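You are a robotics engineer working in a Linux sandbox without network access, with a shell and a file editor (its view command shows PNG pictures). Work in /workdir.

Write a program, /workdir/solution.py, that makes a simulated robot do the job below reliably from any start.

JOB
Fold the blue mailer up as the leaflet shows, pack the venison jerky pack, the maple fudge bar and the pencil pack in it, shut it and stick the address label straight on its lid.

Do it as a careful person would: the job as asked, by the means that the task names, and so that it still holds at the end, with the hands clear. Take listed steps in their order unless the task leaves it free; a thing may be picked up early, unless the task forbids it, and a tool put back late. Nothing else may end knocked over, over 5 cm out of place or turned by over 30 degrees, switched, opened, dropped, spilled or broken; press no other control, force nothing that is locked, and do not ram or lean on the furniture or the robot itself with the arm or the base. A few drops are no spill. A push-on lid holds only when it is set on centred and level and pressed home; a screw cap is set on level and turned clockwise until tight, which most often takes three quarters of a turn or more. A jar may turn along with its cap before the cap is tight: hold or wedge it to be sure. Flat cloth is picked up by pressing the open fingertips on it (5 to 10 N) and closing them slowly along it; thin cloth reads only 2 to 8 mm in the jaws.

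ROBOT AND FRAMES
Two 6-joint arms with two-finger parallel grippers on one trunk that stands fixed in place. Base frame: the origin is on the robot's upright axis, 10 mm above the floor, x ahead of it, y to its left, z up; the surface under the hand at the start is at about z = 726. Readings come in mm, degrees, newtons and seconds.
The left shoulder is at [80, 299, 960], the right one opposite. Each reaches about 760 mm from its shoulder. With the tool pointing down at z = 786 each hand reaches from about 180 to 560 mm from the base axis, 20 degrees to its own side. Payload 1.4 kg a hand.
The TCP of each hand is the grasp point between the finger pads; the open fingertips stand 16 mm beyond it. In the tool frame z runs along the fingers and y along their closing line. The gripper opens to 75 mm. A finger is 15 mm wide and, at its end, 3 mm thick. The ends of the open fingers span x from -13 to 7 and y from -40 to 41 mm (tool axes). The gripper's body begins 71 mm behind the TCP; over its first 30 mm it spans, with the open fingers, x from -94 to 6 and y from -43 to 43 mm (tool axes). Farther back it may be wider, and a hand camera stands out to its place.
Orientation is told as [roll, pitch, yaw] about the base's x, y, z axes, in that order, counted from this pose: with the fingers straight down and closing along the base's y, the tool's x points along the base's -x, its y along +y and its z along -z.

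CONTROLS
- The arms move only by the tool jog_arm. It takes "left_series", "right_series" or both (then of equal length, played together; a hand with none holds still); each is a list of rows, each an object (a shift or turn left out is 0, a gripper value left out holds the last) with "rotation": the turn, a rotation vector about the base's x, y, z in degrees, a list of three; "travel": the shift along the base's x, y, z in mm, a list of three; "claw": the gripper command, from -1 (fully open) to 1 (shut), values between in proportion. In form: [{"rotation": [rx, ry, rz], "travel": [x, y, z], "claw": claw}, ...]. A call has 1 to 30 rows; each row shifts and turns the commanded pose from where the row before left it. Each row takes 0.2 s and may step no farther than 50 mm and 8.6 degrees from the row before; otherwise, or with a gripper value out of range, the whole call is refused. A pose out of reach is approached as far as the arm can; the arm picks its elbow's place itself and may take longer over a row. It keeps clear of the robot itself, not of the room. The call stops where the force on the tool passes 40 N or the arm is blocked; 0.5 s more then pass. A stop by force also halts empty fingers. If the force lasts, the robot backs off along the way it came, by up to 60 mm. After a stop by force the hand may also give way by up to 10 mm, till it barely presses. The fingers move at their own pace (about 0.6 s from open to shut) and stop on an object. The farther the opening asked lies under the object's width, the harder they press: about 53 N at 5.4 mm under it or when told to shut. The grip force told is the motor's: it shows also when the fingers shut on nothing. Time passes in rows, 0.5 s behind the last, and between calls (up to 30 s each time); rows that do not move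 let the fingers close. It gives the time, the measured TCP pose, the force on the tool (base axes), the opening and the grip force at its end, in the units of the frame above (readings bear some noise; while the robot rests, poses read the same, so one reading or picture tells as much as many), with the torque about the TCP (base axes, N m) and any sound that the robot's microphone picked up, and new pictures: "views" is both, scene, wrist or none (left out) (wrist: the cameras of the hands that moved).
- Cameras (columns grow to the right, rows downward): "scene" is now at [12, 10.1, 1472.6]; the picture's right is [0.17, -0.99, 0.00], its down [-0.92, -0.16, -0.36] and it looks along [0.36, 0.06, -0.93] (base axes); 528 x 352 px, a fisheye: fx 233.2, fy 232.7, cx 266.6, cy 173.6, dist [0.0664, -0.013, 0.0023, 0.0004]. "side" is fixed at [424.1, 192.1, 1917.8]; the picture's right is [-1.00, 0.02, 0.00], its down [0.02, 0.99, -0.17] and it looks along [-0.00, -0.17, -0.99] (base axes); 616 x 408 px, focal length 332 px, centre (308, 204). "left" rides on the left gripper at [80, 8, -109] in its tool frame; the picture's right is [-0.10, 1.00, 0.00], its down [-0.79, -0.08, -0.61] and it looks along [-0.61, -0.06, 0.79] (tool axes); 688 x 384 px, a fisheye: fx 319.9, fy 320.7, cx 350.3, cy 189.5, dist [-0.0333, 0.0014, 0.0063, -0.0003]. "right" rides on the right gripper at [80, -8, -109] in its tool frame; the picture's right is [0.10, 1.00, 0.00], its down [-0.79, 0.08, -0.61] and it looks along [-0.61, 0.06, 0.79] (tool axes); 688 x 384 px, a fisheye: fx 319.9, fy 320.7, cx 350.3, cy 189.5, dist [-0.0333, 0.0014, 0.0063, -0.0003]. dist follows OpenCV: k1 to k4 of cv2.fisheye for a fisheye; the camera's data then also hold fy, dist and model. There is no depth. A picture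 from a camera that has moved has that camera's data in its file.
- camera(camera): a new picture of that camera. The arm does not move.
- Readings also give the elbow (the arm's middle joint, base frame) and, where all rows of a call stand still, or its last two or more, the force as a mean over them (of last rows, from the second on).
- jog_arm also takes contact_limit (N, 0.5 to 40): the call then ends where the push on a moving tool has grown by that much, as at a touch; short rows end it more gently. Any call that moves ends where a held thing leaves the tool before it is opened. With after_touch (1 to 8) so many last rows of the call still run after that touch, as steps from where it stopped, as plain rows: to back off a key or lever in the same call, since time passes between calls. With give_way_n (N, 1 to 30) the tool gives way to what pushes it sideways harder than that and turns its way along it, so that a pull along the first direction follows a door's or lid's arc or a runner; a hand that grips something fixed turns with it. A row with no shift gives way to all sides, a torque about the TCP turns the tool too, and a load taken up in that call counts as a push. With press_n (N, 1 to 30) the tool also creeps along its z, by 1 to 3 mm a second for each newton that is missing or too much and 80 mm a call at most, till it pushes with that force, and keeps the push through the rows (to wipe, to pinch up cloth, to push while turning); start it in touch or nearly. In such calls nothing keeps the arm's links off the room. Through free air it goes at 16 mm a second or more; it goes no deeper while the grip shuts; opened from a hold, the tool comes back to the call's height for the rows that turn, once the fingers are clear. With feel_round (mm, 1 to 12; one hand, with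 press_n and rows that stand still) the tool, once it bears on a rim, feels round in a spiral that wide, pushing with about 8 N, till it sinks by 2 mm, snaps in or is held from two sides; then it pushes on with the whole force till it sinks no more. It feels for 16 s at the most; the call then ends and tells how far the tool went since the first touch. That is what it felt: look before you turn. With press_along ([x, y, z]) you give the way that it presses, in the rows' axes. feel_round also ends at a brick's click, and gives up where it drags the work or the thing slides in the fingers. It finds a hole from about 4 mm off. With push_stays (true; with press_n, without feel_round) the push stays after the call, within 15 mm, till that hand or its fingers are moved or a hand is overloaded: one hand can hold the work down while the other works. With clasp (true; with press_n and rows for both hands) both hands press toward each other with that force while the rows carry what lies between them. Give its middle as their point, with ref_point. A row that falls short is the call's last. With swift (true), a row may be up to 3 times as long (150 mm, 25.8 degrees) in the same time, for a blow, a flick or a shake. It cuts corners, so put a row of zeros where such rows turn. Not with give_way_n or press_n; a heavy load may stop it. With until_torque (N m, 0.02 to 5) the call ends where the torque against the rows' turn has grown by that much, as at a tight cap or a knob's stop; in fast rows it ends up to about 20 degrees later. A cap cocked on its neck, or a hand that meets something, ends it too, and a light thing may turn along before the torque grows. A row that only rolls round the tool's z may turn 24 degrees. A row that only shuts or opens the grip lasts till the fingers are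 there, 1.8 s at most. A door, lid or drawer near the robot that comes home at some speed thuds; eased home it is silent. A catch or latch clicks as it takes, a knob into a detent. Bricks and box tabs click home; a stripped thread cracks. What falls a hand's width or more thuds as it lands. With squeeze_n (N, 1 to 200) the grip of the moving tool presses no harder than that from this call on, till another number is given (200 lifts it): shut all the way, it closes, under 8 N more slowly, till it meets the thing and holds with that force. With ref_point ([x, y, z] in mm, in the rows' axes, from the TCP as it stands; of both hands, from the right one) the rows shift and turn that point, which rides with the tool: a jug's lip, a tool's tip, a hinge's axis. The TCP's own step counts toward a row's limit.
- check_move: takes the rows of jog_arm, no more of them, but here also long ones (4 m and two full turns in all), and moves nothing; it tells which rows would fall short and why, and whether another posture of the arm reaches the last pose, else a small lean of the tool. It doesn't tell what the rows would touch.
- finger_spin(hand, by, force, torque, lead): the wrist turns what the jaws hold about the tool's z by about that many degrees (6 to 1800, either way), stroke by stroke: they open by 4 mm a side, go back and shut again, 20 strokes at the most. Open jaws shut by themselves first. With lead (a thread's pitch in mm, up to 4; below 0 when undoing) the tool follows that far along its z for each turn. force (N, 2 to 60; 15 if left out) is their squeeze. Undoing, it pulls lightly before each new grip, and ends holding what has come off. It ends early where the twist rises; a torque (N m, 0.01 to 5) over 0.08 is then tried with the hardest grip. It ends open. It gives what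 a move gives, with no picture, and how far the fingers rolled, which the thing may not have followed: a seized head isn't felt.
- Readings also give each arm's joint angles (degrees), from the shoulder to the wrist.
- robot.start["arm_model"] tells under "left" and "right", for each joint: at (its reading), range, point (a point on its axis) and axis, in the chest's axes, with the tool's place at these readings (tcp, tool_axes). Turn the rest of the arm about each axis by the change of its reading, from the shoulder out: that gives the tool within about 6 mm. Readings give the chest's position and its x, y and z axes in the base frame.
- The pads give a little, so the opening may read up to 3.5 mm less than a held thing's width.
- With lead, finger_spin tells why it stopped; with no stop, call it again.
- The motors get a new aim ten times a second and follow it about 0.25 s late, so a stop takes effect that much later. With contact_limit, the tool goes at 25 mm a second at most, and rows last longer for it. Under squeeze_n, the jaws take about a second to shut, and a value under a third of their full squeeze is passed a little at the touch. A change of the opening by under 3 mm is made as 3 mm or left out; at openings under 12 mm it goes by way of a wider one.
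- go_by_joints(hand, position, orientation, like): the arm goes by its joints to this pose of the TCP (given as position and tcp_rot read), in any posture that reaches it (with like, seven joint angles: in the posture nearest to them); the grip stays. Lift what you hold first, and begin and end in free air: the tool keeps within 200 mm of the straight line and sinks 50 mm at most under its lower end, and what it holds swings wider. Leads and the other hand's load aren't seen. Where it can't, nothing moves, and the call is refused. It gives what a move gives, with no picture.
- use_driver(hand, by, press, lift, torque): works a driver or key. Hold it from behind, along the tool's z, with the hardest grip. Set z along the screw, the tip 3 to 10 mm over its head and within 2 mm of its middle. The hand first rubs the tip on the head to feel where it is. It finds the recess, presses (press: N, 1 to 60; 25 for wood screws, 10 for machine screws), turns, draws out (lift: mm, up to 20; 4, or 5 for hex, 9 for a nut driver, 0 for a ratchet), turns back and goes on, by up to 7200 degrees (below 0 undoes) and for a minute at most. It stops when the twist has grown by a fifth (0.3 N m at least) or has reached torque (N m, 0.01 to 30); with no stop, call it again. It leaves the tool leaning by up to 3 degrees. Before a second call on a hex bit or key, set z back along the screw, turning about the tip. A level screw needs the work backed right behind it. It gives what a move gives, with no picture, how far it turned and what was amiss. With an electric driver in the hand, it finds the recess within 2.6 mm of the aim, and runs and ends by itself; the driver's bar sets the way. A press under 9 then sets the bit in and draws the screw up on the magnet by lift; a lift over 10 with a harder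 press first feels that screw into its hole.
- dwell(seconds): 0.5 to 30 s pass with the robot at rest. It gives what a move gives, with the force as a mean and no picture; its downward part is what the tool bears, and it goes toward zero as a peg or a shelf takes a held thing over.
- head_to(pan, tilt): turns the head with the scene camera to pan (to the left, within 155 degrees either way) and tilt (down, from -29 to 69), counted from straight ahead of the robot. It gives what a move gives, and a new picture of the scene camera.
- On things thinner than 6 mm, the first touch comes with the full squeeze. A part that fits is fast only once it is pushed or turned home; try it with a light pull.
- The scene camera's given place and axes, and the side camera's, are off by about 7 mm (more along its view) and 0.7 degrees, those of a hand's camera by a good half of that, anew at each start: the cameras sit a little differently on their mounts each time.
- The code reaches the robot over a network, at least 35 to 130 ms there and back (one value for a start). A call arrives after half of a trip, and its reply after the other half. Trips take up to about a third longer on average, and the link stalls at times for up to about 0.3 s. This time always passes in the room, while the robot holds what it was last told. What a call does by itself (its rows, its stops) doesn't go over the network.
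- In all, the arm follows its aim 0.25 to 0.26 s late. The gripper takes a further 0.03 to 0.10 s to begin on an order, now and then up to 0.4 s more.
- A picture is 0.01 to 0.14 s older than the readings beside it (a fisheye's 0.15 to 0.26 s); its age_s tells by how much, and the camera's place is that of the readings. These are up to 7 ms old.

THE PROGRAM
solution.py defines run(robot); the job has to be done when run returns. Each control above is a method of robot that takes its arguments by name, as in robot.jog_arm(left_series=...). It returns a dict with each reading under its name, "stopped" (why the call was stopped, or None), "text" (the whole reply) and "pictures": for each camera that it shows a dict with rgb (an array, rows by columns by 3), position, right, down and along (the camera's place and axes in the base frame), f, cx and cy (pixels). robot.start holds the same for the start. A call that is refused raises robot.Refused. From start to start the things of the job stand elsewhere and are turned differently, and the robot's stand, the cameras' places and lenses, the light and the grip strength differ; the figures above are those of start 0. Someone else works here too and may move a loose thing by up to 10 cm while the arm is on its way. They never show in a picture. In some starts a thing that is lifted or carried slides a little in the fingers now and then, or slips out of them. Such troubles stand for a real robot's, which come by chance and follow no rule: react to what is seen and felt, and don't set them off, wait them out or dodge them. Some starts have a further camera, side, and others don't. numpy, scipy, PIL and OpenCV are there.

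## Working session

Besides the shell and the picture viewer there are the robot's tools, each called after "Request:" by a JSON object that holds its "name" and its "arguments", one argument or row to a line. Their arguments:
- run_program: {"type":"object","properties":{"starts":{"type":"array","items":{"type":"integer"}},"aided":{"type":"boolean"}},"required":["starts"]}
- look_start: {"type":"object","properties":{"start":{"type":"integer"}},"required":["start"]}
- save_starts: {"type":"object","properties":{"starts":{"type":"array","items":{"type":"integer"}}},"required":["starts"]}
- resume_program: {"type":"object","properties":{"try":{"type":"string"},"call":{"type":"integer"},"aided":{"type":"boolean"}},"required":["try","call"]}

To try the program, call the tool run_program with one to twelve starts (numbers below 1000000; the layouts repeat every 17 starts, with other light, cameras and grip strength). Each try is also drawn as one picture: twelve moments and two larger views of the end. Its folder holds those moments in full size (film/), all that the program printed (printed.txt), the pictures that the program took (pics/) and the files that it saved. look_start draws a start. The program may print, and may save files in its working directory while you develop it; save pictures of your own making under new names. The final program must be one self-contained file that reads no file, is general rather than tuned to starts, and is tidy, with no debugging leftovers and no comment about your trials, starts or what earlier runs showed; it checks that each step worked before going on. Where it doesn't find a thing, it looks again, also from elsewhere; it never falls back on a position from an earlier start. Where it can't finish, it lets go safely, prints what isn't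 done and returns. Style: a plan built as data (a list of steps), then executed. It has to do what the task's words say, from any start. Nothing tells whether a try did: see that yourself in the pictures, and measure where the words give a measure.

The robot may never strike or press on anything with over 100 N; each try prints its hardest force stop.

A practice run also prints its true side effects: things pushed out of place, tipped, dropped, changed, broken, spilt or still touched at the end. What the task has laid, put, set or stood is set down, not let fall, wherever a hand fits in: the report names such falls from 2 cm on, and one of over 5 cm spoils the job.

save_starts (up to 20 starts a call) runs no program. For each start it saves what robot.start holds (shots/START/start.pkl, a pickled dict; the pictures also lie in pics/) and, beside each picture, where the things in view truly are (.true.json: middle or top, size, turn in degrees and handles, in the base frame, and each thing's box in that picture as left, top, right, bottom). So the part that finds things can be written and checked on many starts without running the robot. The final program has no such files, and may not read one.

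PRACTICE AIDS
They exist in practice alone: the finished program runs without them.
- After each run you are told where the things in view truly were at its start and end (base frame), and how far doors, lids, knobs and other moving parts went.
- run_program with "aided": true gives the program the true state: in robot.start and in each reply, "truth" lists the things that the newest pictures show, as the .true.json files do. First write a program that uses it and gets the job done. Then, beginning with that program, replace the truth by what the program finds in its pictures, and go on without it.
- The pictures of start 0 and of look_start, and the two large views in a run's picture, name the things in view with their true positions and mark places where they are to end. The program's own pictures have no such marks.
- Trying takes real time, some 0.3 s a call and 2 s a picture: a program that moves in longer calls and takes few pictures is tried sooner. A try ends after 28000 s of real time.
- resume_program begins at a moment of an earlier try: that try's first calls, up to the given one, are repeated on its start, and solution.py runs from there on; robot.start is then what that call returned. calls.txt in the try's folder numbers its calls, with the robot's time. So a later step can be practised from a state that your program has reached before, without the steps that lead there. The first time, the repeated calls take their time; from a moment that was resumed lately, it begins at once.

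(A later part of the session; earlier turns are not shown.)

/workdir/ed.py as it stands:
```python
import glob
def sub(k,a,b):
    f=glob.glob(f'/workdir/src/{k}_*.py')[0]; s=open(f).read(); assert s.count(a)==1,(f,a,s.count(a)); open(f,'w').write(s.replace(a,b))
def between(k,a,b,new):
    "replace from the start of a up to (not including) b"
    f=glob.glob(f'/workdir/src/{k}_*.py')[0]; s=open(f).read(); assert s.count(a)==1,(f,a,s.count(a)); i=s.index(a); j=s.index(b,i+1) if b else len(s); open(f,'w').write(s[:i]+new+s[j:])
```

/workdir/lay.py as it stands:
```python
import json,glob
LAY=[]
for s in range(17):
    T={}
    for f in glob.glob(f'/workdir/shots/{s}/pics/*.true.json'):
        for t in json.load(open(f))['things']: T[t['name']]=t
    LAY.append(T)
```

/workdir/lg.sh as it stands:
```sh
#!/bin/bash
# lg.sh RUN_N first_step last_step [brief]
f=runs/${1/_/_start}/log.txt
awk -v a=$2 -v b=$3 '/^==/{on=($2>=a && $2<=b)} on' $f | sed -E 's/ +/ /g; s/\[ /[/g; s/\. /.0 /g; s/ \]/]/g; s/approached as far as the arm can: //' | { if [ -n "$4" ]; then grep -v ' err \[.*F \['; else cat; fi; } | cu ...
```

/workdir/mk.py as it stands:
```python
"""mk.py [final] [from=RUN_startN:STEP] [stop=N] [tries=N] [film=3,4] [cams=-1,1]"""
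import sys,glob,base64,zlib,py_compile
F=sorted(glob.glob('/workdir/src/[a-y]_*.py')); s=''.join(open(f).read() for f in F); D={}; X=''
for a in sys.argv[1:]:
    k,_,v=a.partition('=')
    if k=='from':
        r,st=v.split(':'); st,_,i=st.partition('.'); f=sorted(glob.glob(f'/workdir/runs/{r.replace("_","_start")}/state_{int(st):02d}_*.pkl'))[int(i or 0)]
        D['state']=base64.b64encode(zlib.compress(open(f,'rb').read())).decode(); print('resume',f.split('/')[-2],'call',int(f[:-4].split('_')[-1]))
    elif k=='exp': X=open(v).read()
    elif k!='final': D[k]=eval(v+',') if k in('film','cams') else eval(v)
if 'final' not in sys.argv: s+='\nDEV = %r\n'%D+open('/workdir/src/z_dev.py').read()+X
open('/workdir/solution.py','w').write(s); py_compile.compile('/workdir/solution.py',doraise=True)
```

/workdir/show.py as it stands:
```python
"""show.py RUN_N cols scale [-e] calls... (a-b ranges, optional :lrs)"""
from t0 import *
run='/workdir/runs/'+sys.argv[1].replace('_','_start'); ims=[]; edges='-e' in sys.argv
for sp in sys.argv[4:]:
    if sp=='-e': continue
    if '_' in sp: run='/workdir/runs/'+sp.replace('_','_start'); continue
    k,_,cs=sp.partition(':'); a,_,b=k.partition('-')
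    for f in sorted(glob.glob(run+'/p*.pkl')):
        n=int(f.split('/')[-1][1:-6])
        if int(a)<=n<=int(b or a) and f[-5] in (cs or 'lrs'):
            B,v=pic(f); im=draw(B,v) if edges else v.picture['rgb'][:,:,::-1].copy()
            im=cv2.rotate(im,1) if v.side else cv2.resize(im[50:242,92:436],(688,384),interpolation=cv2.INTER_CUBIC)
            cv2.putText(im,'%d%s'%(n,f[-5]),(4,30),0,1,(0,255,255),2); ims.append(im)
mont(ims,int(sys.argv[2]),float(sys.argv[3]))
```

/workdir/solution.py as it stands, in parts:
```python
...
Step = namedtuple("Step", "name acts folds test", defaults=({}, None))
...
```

Request:
{"name": "resume_program", "arguments": {
  "try": "063_start4",
  "call": 212,
  "aided": true
}}

```text
start 4: the program crashed; ended at 374 s after 0 calls; force stops 0; side effects: none; picture: runs/064_start4/film.png
truly, at the start (base frame, mm): blue mailer middle [418.0, 33.0, 743.0], turned -85.0 degrees; venison jerky pack middle [652.0, 446.0, 753.0], turned 113.0 degrees; blue mailer inside top [422.0, 34.0, 744.0], turned -85.0 degrees; maple fudge bar middle [577.0, 417.0, 753.0], turned 111.0 degrees; pencil pack middle [502.0, 389.0, 753.0], turned 109.0 degrees; address label middle [393.0, -334.0, 816.0], turned -126.0 degrees; blue mailer right front ear middle [334.0, -96.0, 743.0], turned to -0.0 degrees (shut 90.0, open 0.0); blue mailer front wall middle [323.0, 25.0, 743.0], turned to -0.0 degrees (shut 90.0, open 0.0); blue mailer right outer wall middle [429.0, -101.0, 743.0], turned to -0.0 degrees (shut 90.0, open 0.0); blue mailer right wall top middle [432.0, -141.0, 743.0], turned to 0.0 degrees (shut 90.0, open 0.0); blue mailer left front ear middle [314.0, 146.0, 743.0], turned to -0.0 degrees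 (shut 90.0, open 0.0); blue mailer right inner wall middle [435.0, -180.0, 743.0], turned to 0.0 degrees (shut 90.0, open 0.0); blue mailer right back ear middle [522.0, -80.0, 743.0], turned to 0.0 degrees (shut 90.0, open 0.0); blue mailer left outer wall middle [407.0, 168.0, 743.0], turned to -0.0 degrees (shut 90.0, open 0.0); blue mailer back wall middle [513.0, 41.0, 743.0], turned to -0.0 degrees (shut 90.0, open 0.0); blue mailer left wall top middle [403.0, 207.0, 743.0], turned to 0.0 degrees (shut 90.0, open 0.0)
truly, at the end (base frame, mm): blue mailer middle [377.0, -9.0, 743.0], turned -90.0 degrees; venison jerky pack middle [652.0, 446.0, 753.0], turned 113.0 degrees; blue mailer inside top [381.0, -9.0, 744.0], turned -90.0 degrees; maple fudge bar middle [577.0, 417.0, 753.0], turned 111.0 degrees; pencil pack middle [502.0, 389.0, 753.0], turned 109.0 degrees; address label middle [393.0, -334.0, 816.0], turned -126.0 degrees; label feeder middle [425.0, -358.0, 779.0], turned -126.0 degrees; blue mailer left inner wall middle [376.0, 205.0, 743.0], turned to -0.0 degrees (shut 90.0, open 0.0); blue mailer right inner wall middle [378.0, -223.0, 743.0], turned to -0.0 degrees (shut 90.0, open 0.0); blue mailer left wall top middle [376.0, 166.0, 743.0], turned to 0.1 degrees (shut 90.0, open 0.0); blue mailer right wall top middle [378.0, -184.0, 743.0], turned to 0.1 degrees (shut 90.0, open 0.0); blue mailer left front ear middle [344.0, 88.0, 778.0], turned to 83.7 degrees (shut 90.0, open 0.0); blue mailer right front ear middle [345.0, -108.0, 778.0], turned to 82.4 degrees (shut 90.0, open 0.0); blue mailer left outer wall middle [377.0, 126.0, 743.0], turned to 0.0 degrees (shut 90.0, open 0.0); blue mailer right outer wall middle [378.0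, -144.0, 743.0], turned to 0.0 degrees (shut 90.0, open 0.0); blue mailer left back ear middle [471.0, 88.0, 769.0], turned to 85.3 degrees (shut 90.0, open 0.0)
truly, parts that move: blue mailer right front ear turns from 90 (shut) to 0 (open) degrees: -0 at the start, -0 to 82.6 on the way, 82.4 at the end; blue mailer front wall turns from 90 (shut) to 0 (open) degrees: -0 at the start, -0 to 90.4 on the way, 90.4 at the end; blue mailer right outer wall turns from 90 (shut) to 0 (open) degrees: -0 at the start, -0 to -0 on the way, 0 at the end; blue mailer right wall top turns from 90 (shut) to 0 (open) degrees: 0 at the start, 0 to 0.1 on the way, 0.1 at the end; blue mailer left front ear turns from 90 (shut) to 0 (open) degrees: -0 at the start, -0 to 83.9 on the way, 83.7 at the end; blue mailer right inner wall turns from 90 (shut) to 0 (open) degrees: 0 at the start, 0 to 0 on the way, -0 at the end; blue mailer right back ear turns from 90 (shut) to 0 (open) degrees: 0 at the start, 0 to 146.8 on the way, 80.2 at the end; blue mailer left outer wall turns from 90 (shut) to 0 (open) degrees: -0 at the start, -0 to -0 on the way, 0 at the end
Traceback (most recent call last):
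  File "solution.py", line 1516, in <module>
    Step("raise the back wall", start_back, {"back": (25, 100)}),
                                ^^^^^^^^^^
NameError: name 'start_back' is not defined. Did you mean: 'start_back_ear'?
```

```bash
cd /workdir; ./lg.sh 064_4 5 11 | head -150
```

```text
awk: fatal: cannot open file `runs/064_start4/log.txt' for reading: No such file or directory
```

```bash
cd /workdir; cat > /tmp/e1.py <<'EOF'
from ed import *
sub('f','''    Step("raise the back wall", start_back, {"back": (25, 100)}),
    Step("fold the left wall",''','''    Step("fold the back wall and the left wall",''')
EOF
PYTHONPATH=. python3 /tmp/e1.py; echo "import runpy; runpy.run_path('/workdir/solution.py')" >> mk.py; python3 mk.py; python3 fake.py 4; python3 mk.py from=063_4:9 tries=1 film=9,10
```

```text
4 calls 141 pics 60 sim 404 cpu 5  1:(372,-5,-92)
resume 063_start4 call 212
```

Request:
{"name": "resume_program", "arguments": {
  "try": "063_start4",
  "call": 212,
  "aided": true
}}

```text
start 4: the program ran to its end; ended at 498 s after 123 calls; force stops 0; side effects: none; picture: runs/065_start4/film.png
truly, at the start (base frame, mm): blue mailer middle [418.0, 33.0, 743.0], turned -85.0 degrees; venison jerky pack middle [652.0, 446.0, 753.0], turned 113.0 degrees; blue mailer inside top [422.0, 34.0, 744.0], turned -85.0 degrees; maple fudge bar middle [577.0, 417.0, 753.0], turned 111.0 degrees; pencil pack middle [502.0, 389.0, 753.0], turned 109.0 degrees; address label middle [393.0, -334.0, 816.0], turned -126.0 degrees; blue mailer right front ear middle [334.0, -96.0, 743.0], turned to -0.0 degrees (shut 90.0, open 0.0); blue mailer front wall middle [323.0, 25.0, 743.0], turned to -0.0 degrees (shut 90.0, open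 0.0); blue mailer right outer wall middle [429.0, -101.0, 743.0], turned to -0.0 degrees (shut 90.0, open 0.0); blue mailer right wall top middle [432.0, -141.0, 743.0], turned to 0.0 degrees (shut 90.0, open 0.0); blue mailer left front ear middle [314.0, 146.0, 743.0], turned to -0.0 degrees (shut 90.0, open 0.0); blue mailer right inner wall middle [435.0, -180.0, 743.0], turned to 0.0 degrees (shut 90.0, open 0.0); blue mailer right back ear middle [522.0, -80.0, 743.0], turned to 0.0 degrees (shut 90.0, open 0.0); blue mailer left outer wall middle [407.0, 168.0, 743.0], turned to -0.0 degrees (shut 90.0, open 0.0); blue mailer back wall middle [513.0, 41.0, 743.0], turned to -0.0 degrees (shut 90.0, open 0.0); blue mailer left wall top middle [403.0, 207.0, 743.0], turned to 0.0 degrees (shut 90.0, open 0.0)
truly, at the end (base frame, mm): blue mailer middle [381.0, -17.0, 743.0], turned -93.0 degrees; venison jerky pack middle [652.0, 446.0, 753.0], turned 113.0 degrees; blue mailer inside top [385.0, -17.0, 744.0], turned -93.0 degrees; maple fudge bar middle [577.0, 417.0, 753.0], turned 111.0 degrees; pencil pack middle [502.0, 389.0, 753.0], turned 109.0 degrees; address label middle [393.0, -334.0, 816.0], turned -126.0 degrees; blue mailer right lid wing middle [437.0, -134.0, 873.0], turned to -0.2 degrees (shut 90.0, open 0.0); label feeder middle [425.0, -358.0, 779.0], turned -126.0 degrees; blue mailer left lid wing middle [451.0, 94.0, 873.0], turned to -1.4 degrees (shut 90.0, open 0.0); blue mailer right wall top middle [376.0, -112.0, 817.0], turned to 69.4 degrees (shut 90.0, open 0.0); blue mailer left wall top middle [387.0, 78.0, 816.0], turned to 91.4 degrees (shut 90.0, open 0.0); blue mailer right outer wall middle [375.0, -115.0, 779.0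], turned to 89.9 degrees (shut 90.0, open 0.0); blue mailer left front ear middle [353.0, 80.0, 779.0], turned to 89.5 degrees (shut 90.0, open 0.0); blue mailer right inner wall middle [376.0, -108.0, 782.0], turned to 109.5 degrees (shut 90.0, open 0.0); blue mailer left outer wall middle [387.0, 82.0, 779.0], turned to 89.6 degrees (shut 90.0, open 0.0); blue mailer right front ear middle [342.0, -110.0, 779.0], turned to 89.6 degrees (shut 90.0, open 0.0)
truly, parts that move: blue mailer right front ear turns from 90 (shut) to 0 (open) degrees: -0 at the start, -0 to 90 on the way, 89.6 at the end; blue mailer front wall turns from 90 (shut) to 0 (open) degrees: -0 at the start, -0 to 90.4 on the way, 88.2 at the end; blue mailer right outer wall turns from 90 (shut) to 0 (open) degrees: -0 at the start, -0 to 90.3 on the way, 89.9 at the end; blue mailer right wall top turns from 90 (shut) to 0 (open) degrees: 0 at the start, -0.4 to 99.3 on the way, 69.4 at the end; blue mailer left front ear turns from 90 (shut) to 0 (open) degrees: -0 at the start, -0 to 90 on the way, 89.5 at the end; blue mailer right inner wall turns from 90 (shut) to 0 (open) degrees: 0 at the start, -0.5 to 109.5 on the way, 109.5 at the end; blue mailer right back ear turns from 90 (shut) to 0 (open) degrees: 0 at the start, 0 to 91.3 on the way, 89.6 at the end; blue mailer left outer wall turns from 90 (shut) to 0 (open) degrees: -0 at the start, -0 to 90.3 on the way, 89.6 at the end
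```

```bash
cd /workdir; ./lg.sh 065_4 5 11 | head -150
```

```text
== 9 fold the back wall and the left wall call 212 t374
 spare 28 lying 31
 214 peek [376.3 -9.9 740.0 -89.6] err [-0.7 -0.9 -2.0 0.4] fit 0.96
 215 t379 l [-95.5 97.2 30.0] err [-0.5 2.4 -0.4] F [-1.2 -5.9 0.4] g 33.9
 218 lbe=90
 218 t380 l [-95.6 98.6 30.3] err [-0.6 3.8 -0.1] F [3.6 5.8 2.7] g 2.0
 221 t381 l [-95.6 98.6 30.3] err [-0.6 3.8 -0.1] F [2.3 4.7 1.8] g 2.0
 224 blue[379, -10, 743] y-91 t0 bw=56
 224 t385 l [-93.9 57.9 49.8] err [1.1 2.9 2.4] F [-0.9 -0.9 6.5] g 2.0
 228 peek [377.3 -9.7 740.0 -90.5] err [-1.7 0.3 -2.0 0.5] fit 0.90
 229 t390 r [95.7 56.1 46.8] err [0.7 1.1 -0.5] F [2.6 -4.1 0.9] g 33.9
 232 rbe=91
 232 t391 r [95.8 55.9 46.0] err [0.8 0.9 -1.3] F [1.6 -5.3 0.9] g 2.0
 235 t392 r [95.8 55.9 46.0] err [0.8 0.9 -1.3] F [1.1 -5.0 0.6] g 2.0
 238 lbe=85
 238 t395 l [-95.4 39.6 101.5] err [-0.4 1.1 -0.8] F [1.2 -0.7 -1.7] g 30.2
 241 blue[388, -11, 743] y-95 t0 rbe=87 bw=92 l=-6
 241 t397 r [97.7 29.0 36.8] err [2.7 0.8 1.1] F [-1.2 2.2 3.8] g 2.0
 244 blue[387, -11, 744] y-95 t1
 245 blue[385, -7, 770] y-93 t21 row=4 bw=71 l=-2
 245 t404 r [97.2 27.6 78.0] err [2.2 -0.6 -2.7] F [1.7 -1.7 -0.5] g 2.0
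 247 blue[385, -7, 771] y-93 t21
 248 blue[386, -18, 743] y-93 t0 rbe=91 liw=6 row=0 lwt=6 bw=87 low=6
 248 t406 l [-234.2 -4.7 14.4] err [-5.2 -0.7 -3.6] F [-2.4 1.4 -2.5] g 0.0
 248 t406 r [100.8 35.7 38.7] err [5.8 3.8 -0.0] F [1.9 -1.7 14.4] g 2.0
 252 peek [381.7 -17.4 740.0 -92.2] err [-4.3 0.6 -2.0 0.8] lwt 1/6 liw 1/6 rbe 81/91 fit 0.95
 253 blue[388, -18, 743] y-93 t0 liw=8 lwt=11 low=90
 253 t411 l [-84.0 -3.0 127.4] err [-1.6 1.0 -1.2] F [-3.0 -1.0 0.3] g 0.0
 256 liw=14 lwt=18 lfe=90
 256 t415 l [-74.3 -1.8 119.7] err [-2.3 2.2 0.1] F [-3.4 -1.6 1.8] g 0.0
 259 blue[386, -19, 743] y-92 t0 lwt=33 lbe=90
 259 t421 l [-93.0 -1.4 93.2] err [0.7 2.6 0.7] F [-1.2 -1.1 3.1] g 74.5
 262 lwt=62
 262 t423 l [-79.6 -1.5 70.8] err [0.7 2.5 1.6] F [-1.5 -0.1 3.4] g 74.5
 265 llw=-3
 265 t424 r [92.6 34.3 38.2] err [-2.4 5.5 1.9] F [-1.6 3.2 13.7] g 2.3
 268 blue[387, -20, 743] y-93 t0 liw=87 lwt=73
 268 t427 l [-80.7 0.9 16.9] err [3.3 4.9 1.9] F [-1.6 -1.3 2.7] g 31.3
 271 blue[384, -16, 743] y-92 t0 liw=108
 271 t430 l [-96.6 -1.4 16.2] err [-1.6 2.6 0.2] F [10.4 3.6 0.3] g 9.3
 274 blue[385, -16, 743] y-92 t0 liw=90 lwt=90 heard click, click
 274 t433 l [-93.3 -2.0 9.9] err [0.7 2.0 -0.1] F [-0.2 2.0 19.9] g 14.2
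 277 blue[385, -15, 743] y-92 t0 lwt=92 rbe=81 liw=88
 277 t435 l [-96.8 -3.8 110.5] err [-1.8 0.2 0.5] F [-0.2 0.1 -1.7] g 30.2
 277 t435 r [93.5 11.5 100.9] err [-1.5 2.2 -0.3] F [0.1 0.0 -3.0] g 14.2
 280 bw=91 fw=88
 285 t444 l [-272.4 -31.0 188.9] err [-2.4 -1.0 -1.1] F [0.7 2.4 -0.2] g 0.0
 285 t444 r [270.2 -28.5 190.3] err [0.2 1.5 0.3] F [-0.8 -2.9 -1.0] g 0.0
 287 inspect 0.93 [383.5 -14.0 740.0 -92.0] err [-1.5 1.0 -2.0 -0.0] fit 0.96
== 10 fold the right wall call 287 t444
 spare 10 lying 24
 289 addr[393, -335, 814] y-126 t2
 291 peek [382.7 -15.4 740.0 -92.2] err [-2.3 -0.4 -2.0 -0.2] fit 0.93
 292 t454 l [-95.7 -3.7 34.0] err [-0.7 0.3 -1.0] F [-0.6 -0.0 2.7] g 33.9
 295 blue[385, -13, 743] y-92 t0
 295 t455 l [-96.1 -3.8 33.8] err [-1.1 0.2 -1.2] F [-0.4 -0.6 1.2] g 8.7
 298 t456 l [-96.1 -3.8 33.8] err [-1.1 0.2 -1.2] F [-0.9 0.3 1.2] g 8.7
 301 addr[393, -334, 816] y-126 t0 blue[383, -11, 743] y-93 t0 riw=9 rwt=10 row=18
 301 t461 l [-96.1 -2.9 35.2] err [-1.1 1.1 0.2] F [0.8 1.0 15.2] g 8.7
 301 t461 r [223.5 -1.4 45.2] err [3.5 2.6 -2.8] F [0.3 -1.1 1.3] g 0.0
 304 riw=7 rwt=8 row=90 rfe=90
 304 t465 r [83.7 -2.1 126.0] err [1.3 1.9 -2.5] F [3.5 -4.1 0.8] g 0.0
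 307 riw=13 rwt=15
 307 t469 r [74.4 -0.2 118.3] err [2.4 3.8 -1.2] F [1.9 0.2 3.1] g 0.0
 310 rwt=34
 310 t475 r [92.1 -1.0 92.0] err [-1.6 3.0 -0.5] F [1.7 -2.7 3.5] g 74.8
 313 rwt=65 rbe=90
 313 t477 r [78.0 -0.9 68.8] err [-2.2 3.1 -0.4] F [1.2 0.6 4.1] g 74.8
 316 riw=60 rwt=99
 316 t481 r [78.3 2.0 15.9] err [-5.7 6.0 0.9] F [1.8 -2.6 3.1] g 31.3
 319 blue[382, -15, 743] y-93 t0 riw=109 rwt=71
 319 t483 r [93.9 0.6 16.9] err [-1.1 4.6 0.9] F [-10.1 3.4 4.2] g 9.6
 322 blue[381, -15, 743] y-93 t0
 322 t486 r [91.1 -2.0 9.5] err [-2.9 2.0 -0.5] F [0.8 0.1 27.1] g 13.6
 325 blue[381, -17, 743] y-93 t0
 325 t489 l [-95.7 -3.8 109.8] err [-0.7 0.2 -0.2] F [-0.4 0.3 -1.7] g 29.6
 325 t489 r [93.4 -2.4 110.1] err [-1.6 1.6 0.1] F [0.6 0.4 -3.1] g 29.6
 328 bw=89
 333 t497 l [-271.1 -30.3 189.5] err [-1.1 -0.3 -0.5] F [-0.3 3.5 0.5] g 0.0
 333 t497 r [269.3 -29.2 188.3] err [-0.7 0.8 -1.7] F [-0.6 -2.0 -0.3] g 0.0
 335 inspect 0.92 [379.9 -16.0 740.0 -93.1] err [-1.1 1.0 -2.0 -0.1] rwt 90/69 riw 90/110 fit 0.94
== 10 fold the right wall call 335 t497
halt
```

```bash
cd /workdir; python3 show.py 065_4 4 0.85 272-276:l 320-324:r
```

```text
(no output)
```

View /workdir/v/a.png

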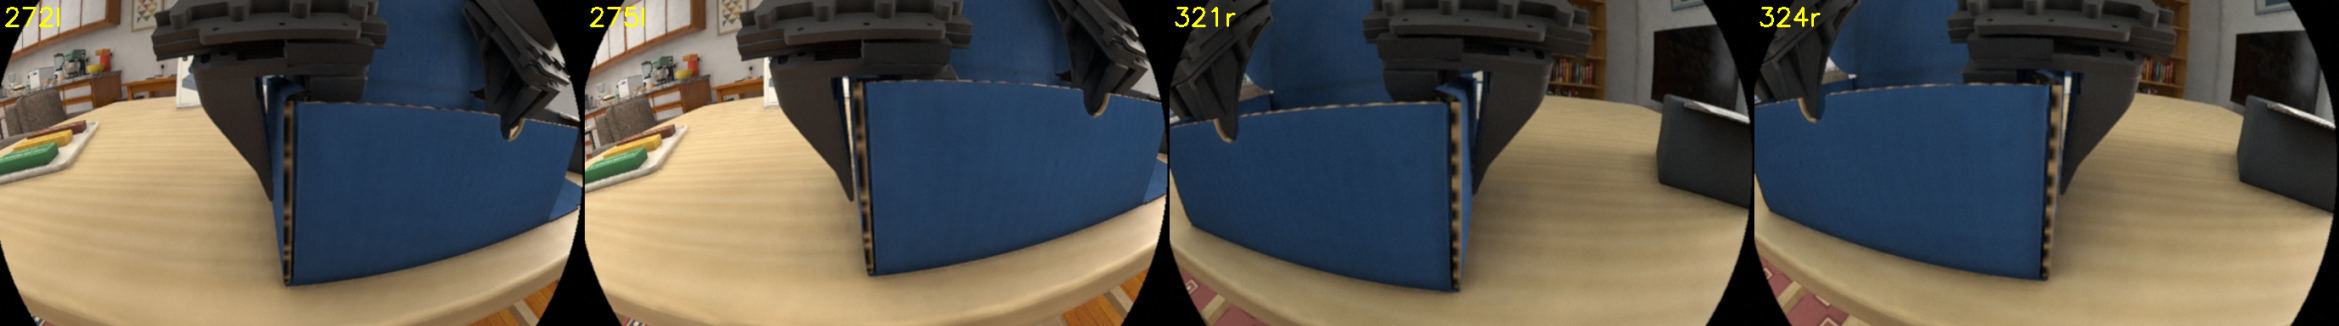

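```bash
cd /workdir; ls runs/054*/ | head -30; cat runs/054*/log.txt | sed -E 's/ +/ /g' | cut -c1-200 | head -60
```

```text
calls.txt
film
film.png
log.txt
pics
printed.txt
s119_above.pkl
s120_z90.pkl
s121_z80.pkl
s122_press.pkl
s123_open.pkl
s124_back.pkl
s125_off.pkl
solution.py
state.txt
119 t395 above l at [-90.3 10.5 130.2] err [-0.3 0.5 0.2] F [-3. -5.3 0.6] g 0.0
119 t395 above r at [ 13.8 -29.3 125.6] err [-1.2 -1.3 0.6] F [0.4 0. 2.5] g 0.3
 addres[466.0, -40.0, 830.0] y-86.0 t37 llw=89 row=90
120 t397 z90 r at [ 13.6 -31.2 105.5] err [-1.4 -1.2 -0.5] F [ 1. 1.1 -0.1] g 0.3
 addres[468.0, -40.0, 818.0] y-86.0 t22
121 t398 z80 r at [ 14.4 -34.2 94.5] err [-0.6 -1.2 0.5] F [0. 1. 2.9] g 0.3
 addres[467.0, -41.0, 813.0] y-86.0 t13
122 t402 press l at [16.9 34.9 80.5] err [1.9 2.9 2.5] F [-1.7 -2.4 10.7] g 0.0
 addres[467.0, -41.0, 812.0] y-86.0 t18 blue m[461.0, -19.0, 727.0] y-82.0 t0 lbe=90
123 t403 open r at [ 14.4 -33.2 97.3] err [-0.6 -0.2 0.3] F [-0.3 -0.2 -2.4] g 10.2
 addres[466.0, -41.0, 811.0] y-86.0 t16
124 t406 back r at [ 13.8 -71.5 102.6] err [-1.2 -1.5 -2.4] F [-0.1 1.3 -3. ] g 10.2
 addres[464.0, -42.0, 800.0] y-86.0 t1
125 t408 off l at [-60.3 14. 128.5] err [-0.3 4. -1.5] F [ 3.1 4.4 -0.3] g 0.0
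125 t408 off r at [ 14.7 -86.5 120.9] err [-0.3 -1.5 0.9] F [ 0.8 1.2 -2. ] g 10.2
 addres[464.0, -42.0, 799.0] y-86.0 t2
```

```bash
cd /workdir; ls; wc -l src/*.py
```

```text
__pycache__
all.sh
cal.pkl
clut.py
dry.py
ed.py
exp
fake.py
fit0.py
fit1.py
fit2.py
fit3.py
fitc.py
fitc0.py
fitk.py
hand.py
kin.py
lay.py
lg.sh
mk.py
mk.sh
mont.py
pics
reach.py
res.sh
runs
shots
show.py
sl.py
solution.py
src
start0
t0.py
t1.py
t2.py
t3.py
t4.py
t5.py
t6.py
t7.py
t8.py
t9.py
t9b.py
tq.py
v
vis0.py
zoom.py
  295 src/a_geom.py
  334 src/b_see.py
  250 src/c_move.py
  115 src/d_things.py
  315 src/e_job.py
  216 src/f_plan.py
   92 src/z_dev.py
 1617 total
```

```bash
cd /workdir; cat src/a_geom.py
```

```text
"""Fold the blue mailer, pack it, shut it and stick the address label on its lid.

Lengths are in mm, angles in degrees, forces in N.  Work on the mailer is written
in its own frame: u to the right, v toward the lid, z up from the table.
"""
import itertools
import re
from collections import namedtuple
from functools import lru_cache, partial

import cv2
import numpy as np
from scipy.ndimage import distance_transform_edt, map_coordinates
from scipy.optimize import least_squares, minimize
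from scipy.spatial import cKDTree
from scipy.spatial.distance import cdist
from scipy.spatial.transform import Rotation

LEFT, HEAD, RIGHT = -1, 0, 1
SIDES = (LEFT, RIGHT)
NAME = {LEFT: "left", HEAD: "scene", RIGHT: "right"}
RAD = np.pi / 180


class Trouble(Exception):
    """A step did not have the effect that it should."""


# ---------------------------------------------------------------- geometry

def rot_x(a):
    c, s = np.cos(a * RAD), np.sin(a * RAD)
    return np.array([[1, 0, 0], [0, c, -s], [0, s, c]])


def rot_y(a):
    c, s = np.cos(a * RAD), np.sin(a * RAD)
    return np.array([[c, 0, s], [0, 1, 0], [-s, 0, c]])


def rot_z(a):
    c, s = np.cos(a * RAD), np.sin(a * RAD)
    return np.array([[c, -s, 0], [s, c, 0], [0, 0, 1]])


def from_rotvec(vector):
    return cv2.Rodrigues(np.asarray(vector, float) * RAD)[0]


def to_rotvec(matrix):
    return Rotation.from_matrix(matrix).as_rotvec(degrees=True)


def norm(vectors):
    return np.linalg.norm(vectors, axis=-1)


def unit(vectors):
    return vectors / (norm(vectors)[..., None] + 1e-9)


def wrap(angle, period=360):
    return (angle + period / 2) % period - period / 2


def lattice(low, high, pitch):
    """Points that fill a box, its faces included."""
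    return np.array(list(itertools.product(
        *[np.linspace(a, b, int(np.ceil((b - a) / pitch)) + 1) for a, b in zip(low, high)])))


def climb(merit, start, steps, tolerance):
    """The nearby point at which the merit is highest."""
    simplex = np.vstack([start, start + np.diag(steps)])
    options = {"initial_simplex": simplex, "xatol": tolerance, "fatol": np.inf, "maxfev": 150}
    return minimize(lambda point: -merit(point), start, method="Nelder-Mead", options=options).x


def turns(axes, points):
    """Twists (6 x n) of turning by one degree about each axis through its point."""
    axes = np.atleast_2d(axes)
    return RAD * np.hstack([axes, np.cross(points, axes)]).T


def shifts(axes):
    """Twists (6 x n) of shifting by one mm along each axis."""
    return np.hstack([np.zeros_like(axes), axes]).T


class Frame:
    """An upright frame: its origin in the base frame and its turn about z."""

    def __init__(self, origin, yaw):
        self.origin, self.yaw, self.axes = np.array(origin, float), yaw, rot_z(yaw)

    def to_base(self, points):
        return self.origin + np.asarray(points, float) @ self.axes.T

    def to_local(self, points):
        return (points - self.origin) @ self.axes


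# ---------------------------------------------------------------- the arms

TOOL_DOWN = np.diag([-1.0, 1, -1])
TIP = np.array([0, 0, 16.0])
WRIST = np.array([-44, 0, -166.3])
JOINT_RANGE = np.array([[-148, 173], [-88, 118], [20, 175], [-88, 88], [2, 178], [-118, 118]])
MID_POSTURE = np.array([0, 20, 100, 60, 90, 0.0])
SERVO_LAG = np.array([0.08, 0.18, 0.2, 0.28, 0.32, 0.3])
SERVO_STIFFNESS = np.array([380, 380, 380, 21, 20, 18.0])  # N m / rad
LINK_MASS = np.array([1.4, 1.0, 0.47, 0.4, 0.7])
PLATE = np.array([[-200, -420, 840], [165, 420, 895]])  # corners of the plate that bears the arms
Posture = namedtuple("Posture", "tcp rot points axes motor")


def shoulder(side):
    return np.array([60.0, -300 * side, 960])


def forward(side, q):
    trunk = rot_z(side * q[0])
    upper = trunk @ rot_y(q[1])
    fore = upper @ rot_y(q[2] - 90)
    wrist = fore @ rot_y(q[3] - 90)
    hand = wrist @ rot_x(side * (90 - q[4]))
    rot = hand @ rot_z(-side * q[5]) @ TOOL_DOWN
    points = np.cumsum([shoulder(side), 20 * trunk[:, 0], 264 * upper[:, 2],
                        fore @ [245, 0, 60], -74 * wrist[:, 2], np.zeros(3)], axis=0)
    axes = np.array([side * trunk[:, 2], *[trunk[:, 1]] * 3, -side * wrist[:, 0], -side * hand[:, 2]])
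    return Posture(points[5] - rot @ WRIST, rot, points, axes, points[5] + 72 * wrist[:, 0])


def inverse(side, tcp, rot):
    """Joint angles for a tool pose (or many), and by about how many mm it stays within reach."""
    x, y, z = (tcp + rot @ WRIST - shoulder(side)).T
    azimuth = np.arctan2(y, x)
    along_x, along_y, upward = np.moveaxis(rot @ TOOL_DOWN, (-2, -1), (0, 1))
    ahead = np.cos(azimuth) * along_x + np.sin(azimuth) * along_y
    aside = np.cos(azimuth) * along_y - np.sin(azimuth) * along_x
    pitch = np.arctan2(ahead[2], upward[2])
    out, up = np.hypot(x, y) - 20 + 74 * np.sin(pitch), z + 74 * np.cos(pitch)
    upper, fore = 264, np.hypot(245, 60)
    bend = np.arccos(np.clip((out ** 2 + up ** 2 - upper ** 2 - fore ** 2) / (2 * upper * fore), -1, 1))
    lift = np.arctan2(out, up) - np.arctan2(fore * np.sin(bend), upper + fore * np.cos(bend))
    elbow = bend + np.arctan2(60, 245)
    q = np.array([side * azimuth, lift, elbow, pitch - lift - elbow + np.pi,
                  np.arccos(-side * np.clip(aside[2], -1, 1)), -side * np.arctan2(aside[0], aside[1])]).T / RAD
    margin = np.minimum(q - JOINT_RANGE[:, 0], JOINT_RANGE[:, 1] - q).min(-1)
    return q, np.minimum(2 * margin, upper + fore - 1 - np.hypot(out, up))


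def jacobian(posture):
    """Shift and turn of the tool per degree of each joint."""
    return np.vstack([RAD * np.cross(posture.axes, posture.tcp - posture.points).T, posture.axes.T])


def push_torques(posture, point, force):
    return np.cross(posture.axes, point - posture.points) @ force / 1000


def joint_loads(posture, force):
    """Torques on the joints from the arm's weight and from pushing with the fingertips."""
    p = posture.points
    centres = np.vstack([(p[1:4] + p[2:5]) / 2, p[5] + np.outer([35, 85], posture.rot[:, 2])])
    loads = -push_torques(posture, posture.tcp, force)
    for j in range(1, 6):
        lever = LINK_MASS[j - 1:] @ (centres[j - 1:] - p[j])
        loads[j] += 9.81e-3 * (lever[0] * posture.axes[j, 1] - lever[1] * posture.axes[j, 0])
    return loads


@lru_cache(None)
def hand_balls(opening):
    """Balls (x, y, z, radius) in the tool frame that together cover the hand."""
    balls = [(82, 0, -125, 24), (45, 0, -125, 14), (20, 0, -125, 14), (-44, 0, -135, 44), (-44, 0, -175, 50)]
    for y in SIDES:
        for rise in (5, 18, 32, 47, 62, 77):
            half = np.interp(rise, [0, 16, 41, 86], [1, 2, 5.5, 12.5])
            balls += [(x, y * (opening / 2 + half), 16 - rise, 7 + half / 2)
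                      for x in np.linspace(-1, -rise, 1 + rise // 15)]
        balls += [(x, y * reach, -90, 20) for x in (-12, -44, -76) for reach in (15, max(28, opening / 2 + 4))]
    return np.array(balls)


def placed(balls, origin, axes):
    return np.c_[origin + balls[:, :3] @ axes.T, balls[:, 3]]


def arm_balls(posture, hand):
    p = posture.points
    links = np.vstack([np.linspace(p[j], p[j + 1], 7) for j in (1, 2, 3)])[2:]
    return np.vstack([placed(hand, posture.tcp, posture.rot), np.c_[links, np.full(len(links), 52)], [*posture.motor, 35]])


def hold_rot(turn=0.0, front=0.0, right=0.0):
    """Tool axes in a work frame: the camera looks from the front at no turn, and
    the wrist leans to the front and to the right by the given angles."""
    return rot_x(front) @ rot_y(right) @ rot_z(turn + 90) @ TOOL_DOWN


# ---------------------------------------------------------------- the mailer

CARD = 2.4
Panel = namedtuple("Panel", "parent pivot axis outline cut")


def mailer_panels():
    """The blank's panels.  An outline runs anticlockwise; 'c' marks its cut edges."""
    def across(*half):
        return [*half, *[(-u, v) for u, v in reversed(half)]]

    middle = {
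        "base": (None, (0, 0), (0, 0), across((98.2, -59), (98.2, 59)), "...."),
        "front": ("base", (0, -59), (-1, 0), across((96, -131.5), (96, -59)), "...c"),
        "back": ("base", (0, 59), (1, 0), across((96, 59), (96, 132)), "...."),
        "lid": ("back", (0, 132), (1, 0), across((88, 132), (88, 246.5)), "...."),
        "tuck": ("lid", (0, 246.5), (1, 0), across((82.3, 246.5), (82.3, 291), (77.5, 305), (63, 311.7)), "ccccccc."),
    }
    paired = {
        "front ear": ("front", 95, [(95, -129.4), (124, -128.3), (150, -114), (150, -60.4), (95, -60.4)], "cccc."),
        "back ear": ("back", 95, [(95, 60.4), (150, 60.4), (150, 114), (124, 128.3), (95, 129.4)], "cccc."),
        "wing": ("lid", 87, [(87, 134), (97, 136), (110, 141.5), (122, 149.5), (138, 166), (151, 184),
                             (151, 218), (87, 239.7)], "ccccccc."),
        "outer": ("base", 98.2, [(98.2, -60.4), (171.2, -60.4), (171.2, 60.4), (98.2, 60.4)], "c.c."),
        "ridge": ("outer", 171.2, [(171.2, -60.4), (178, -56), (178, 56), (171.2, 60.4)], "c.c."),
        "inner": ("ridge", 178, [(178, -56), (248.3, -53.5), (248.3, 53.5), (178, 56)], "ccc."),
    }
    panels = {name: Panel(parent, np.array([*pivot, 0.0]), np.array([*axis, 0.0]), np.array(outline), cut)
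              for name, (parent, pivot, axis, outline, cut) in middle.items()}
    for side, (name, (parent, u, outline, cut)) in itertools.product(SIDES, paired.items()):
        if side == LEFT:
            outline, cut = [(-a, b) for a, b in reversed(outline)], cut[-2::-1] + cut[-1]
        panels[name, side] = Panel((parent, side) if parent in paired else parent, np.array([side * u, 0.0, 0]),
                                   np.array([0.0, -side, 0]), np.array(outline), cut)
    return panels


PANELS = mailer_panels()
PARTS = list(PANELS)


def edge_samples():
    """Points along all panel edges: panel number, place, outward normal, whether cut."""
    rows = []
    for number, (name, panel) in enumerate(PANELS.items()):
        for a, b, kind in zip(panel.outline, np.roll(panel.outline, -1, axis=0), panel.cut):
            length, (du, dv) = norm(b - a), unit(b - a)
            for s in np.linspace(3.5, length - 3.5, int(length / 5.5)) if length > 10 else ():
                u, v = a + s * np.array([du, dv])
                notch = name == "front" and abs(u) < 13
                tab = abs(u) > 247 and 19 < abs(v) < 45
                if not (notch or tab):
                    rows.append((number, u, v, 0, dv, -du, 0, kind == "c"))
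    rows = np.array(rows)
    return rows[:, 0].astype(int), rows[:, 1:4], rows[:, 4:7], rows[:, 7] > 0


EDGE_PANEL, EDGE_POINT, EDGE_NORMAL, EDGE_CUT = edge_samples()


def panel_poses(frame, angles):
    """For each panel the turn and shift that take the flat blank's points to the base frame."""
    rots, offsets = [frame.axes], [frame.origin + [0, 0, CARD / 2]]
    for name, angle in zip(PARTS[1:], angles):
        panel = PANELS[name]
        parent = PARTS.index(panel.parent)
        fold = from_rotvec(panel.axis * angle)
        rots.append(rots[parent] @ fold)
        offsets.append(offsets[parent] + rots[parent] @ (panel.pivot - fold @ panel.pivot))
    return np.array(rots), np.array(offsets)


def card_points(rots, offsets):
    """Points spread over all panels."""
    points = []
    for panel, rot, offset in zip(PANELS.values(), rots, offsets):
        low, high = panel.outline.min(0), panel.outline.max(0)
        points.append(offset + lattice(low, high, 14) @ rot[:, :2].T)
    return np.vstack(points)


def card_depth(eye, rays, rots, offsets):
    """How far each ray goes till it meets a panel; infinite where it meets none."""
    depth = np.full(len(rays), np.inf)
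    for panel, rot, offset in zip(PANELS.values(), rots, offsets):
        start, way = (eye - offset) @ rot, rays @ rot
        along = -start[2] / (way[:, 2] + 1e-12)
        hit = start[:2] + along[:, None] * way[:, :2]
        sides = np.roll(panel.outline, -1, axis=0) - panel.outline
        outward = sides[:, ::-1] * [1, -1]
        inside = (hit @ outward.T <= (panel.outline * outward).sum(1)).all(1) & (along > 0)
        depth = np.where(inside, np.minimum(depth, along), depth)
    return depth
```

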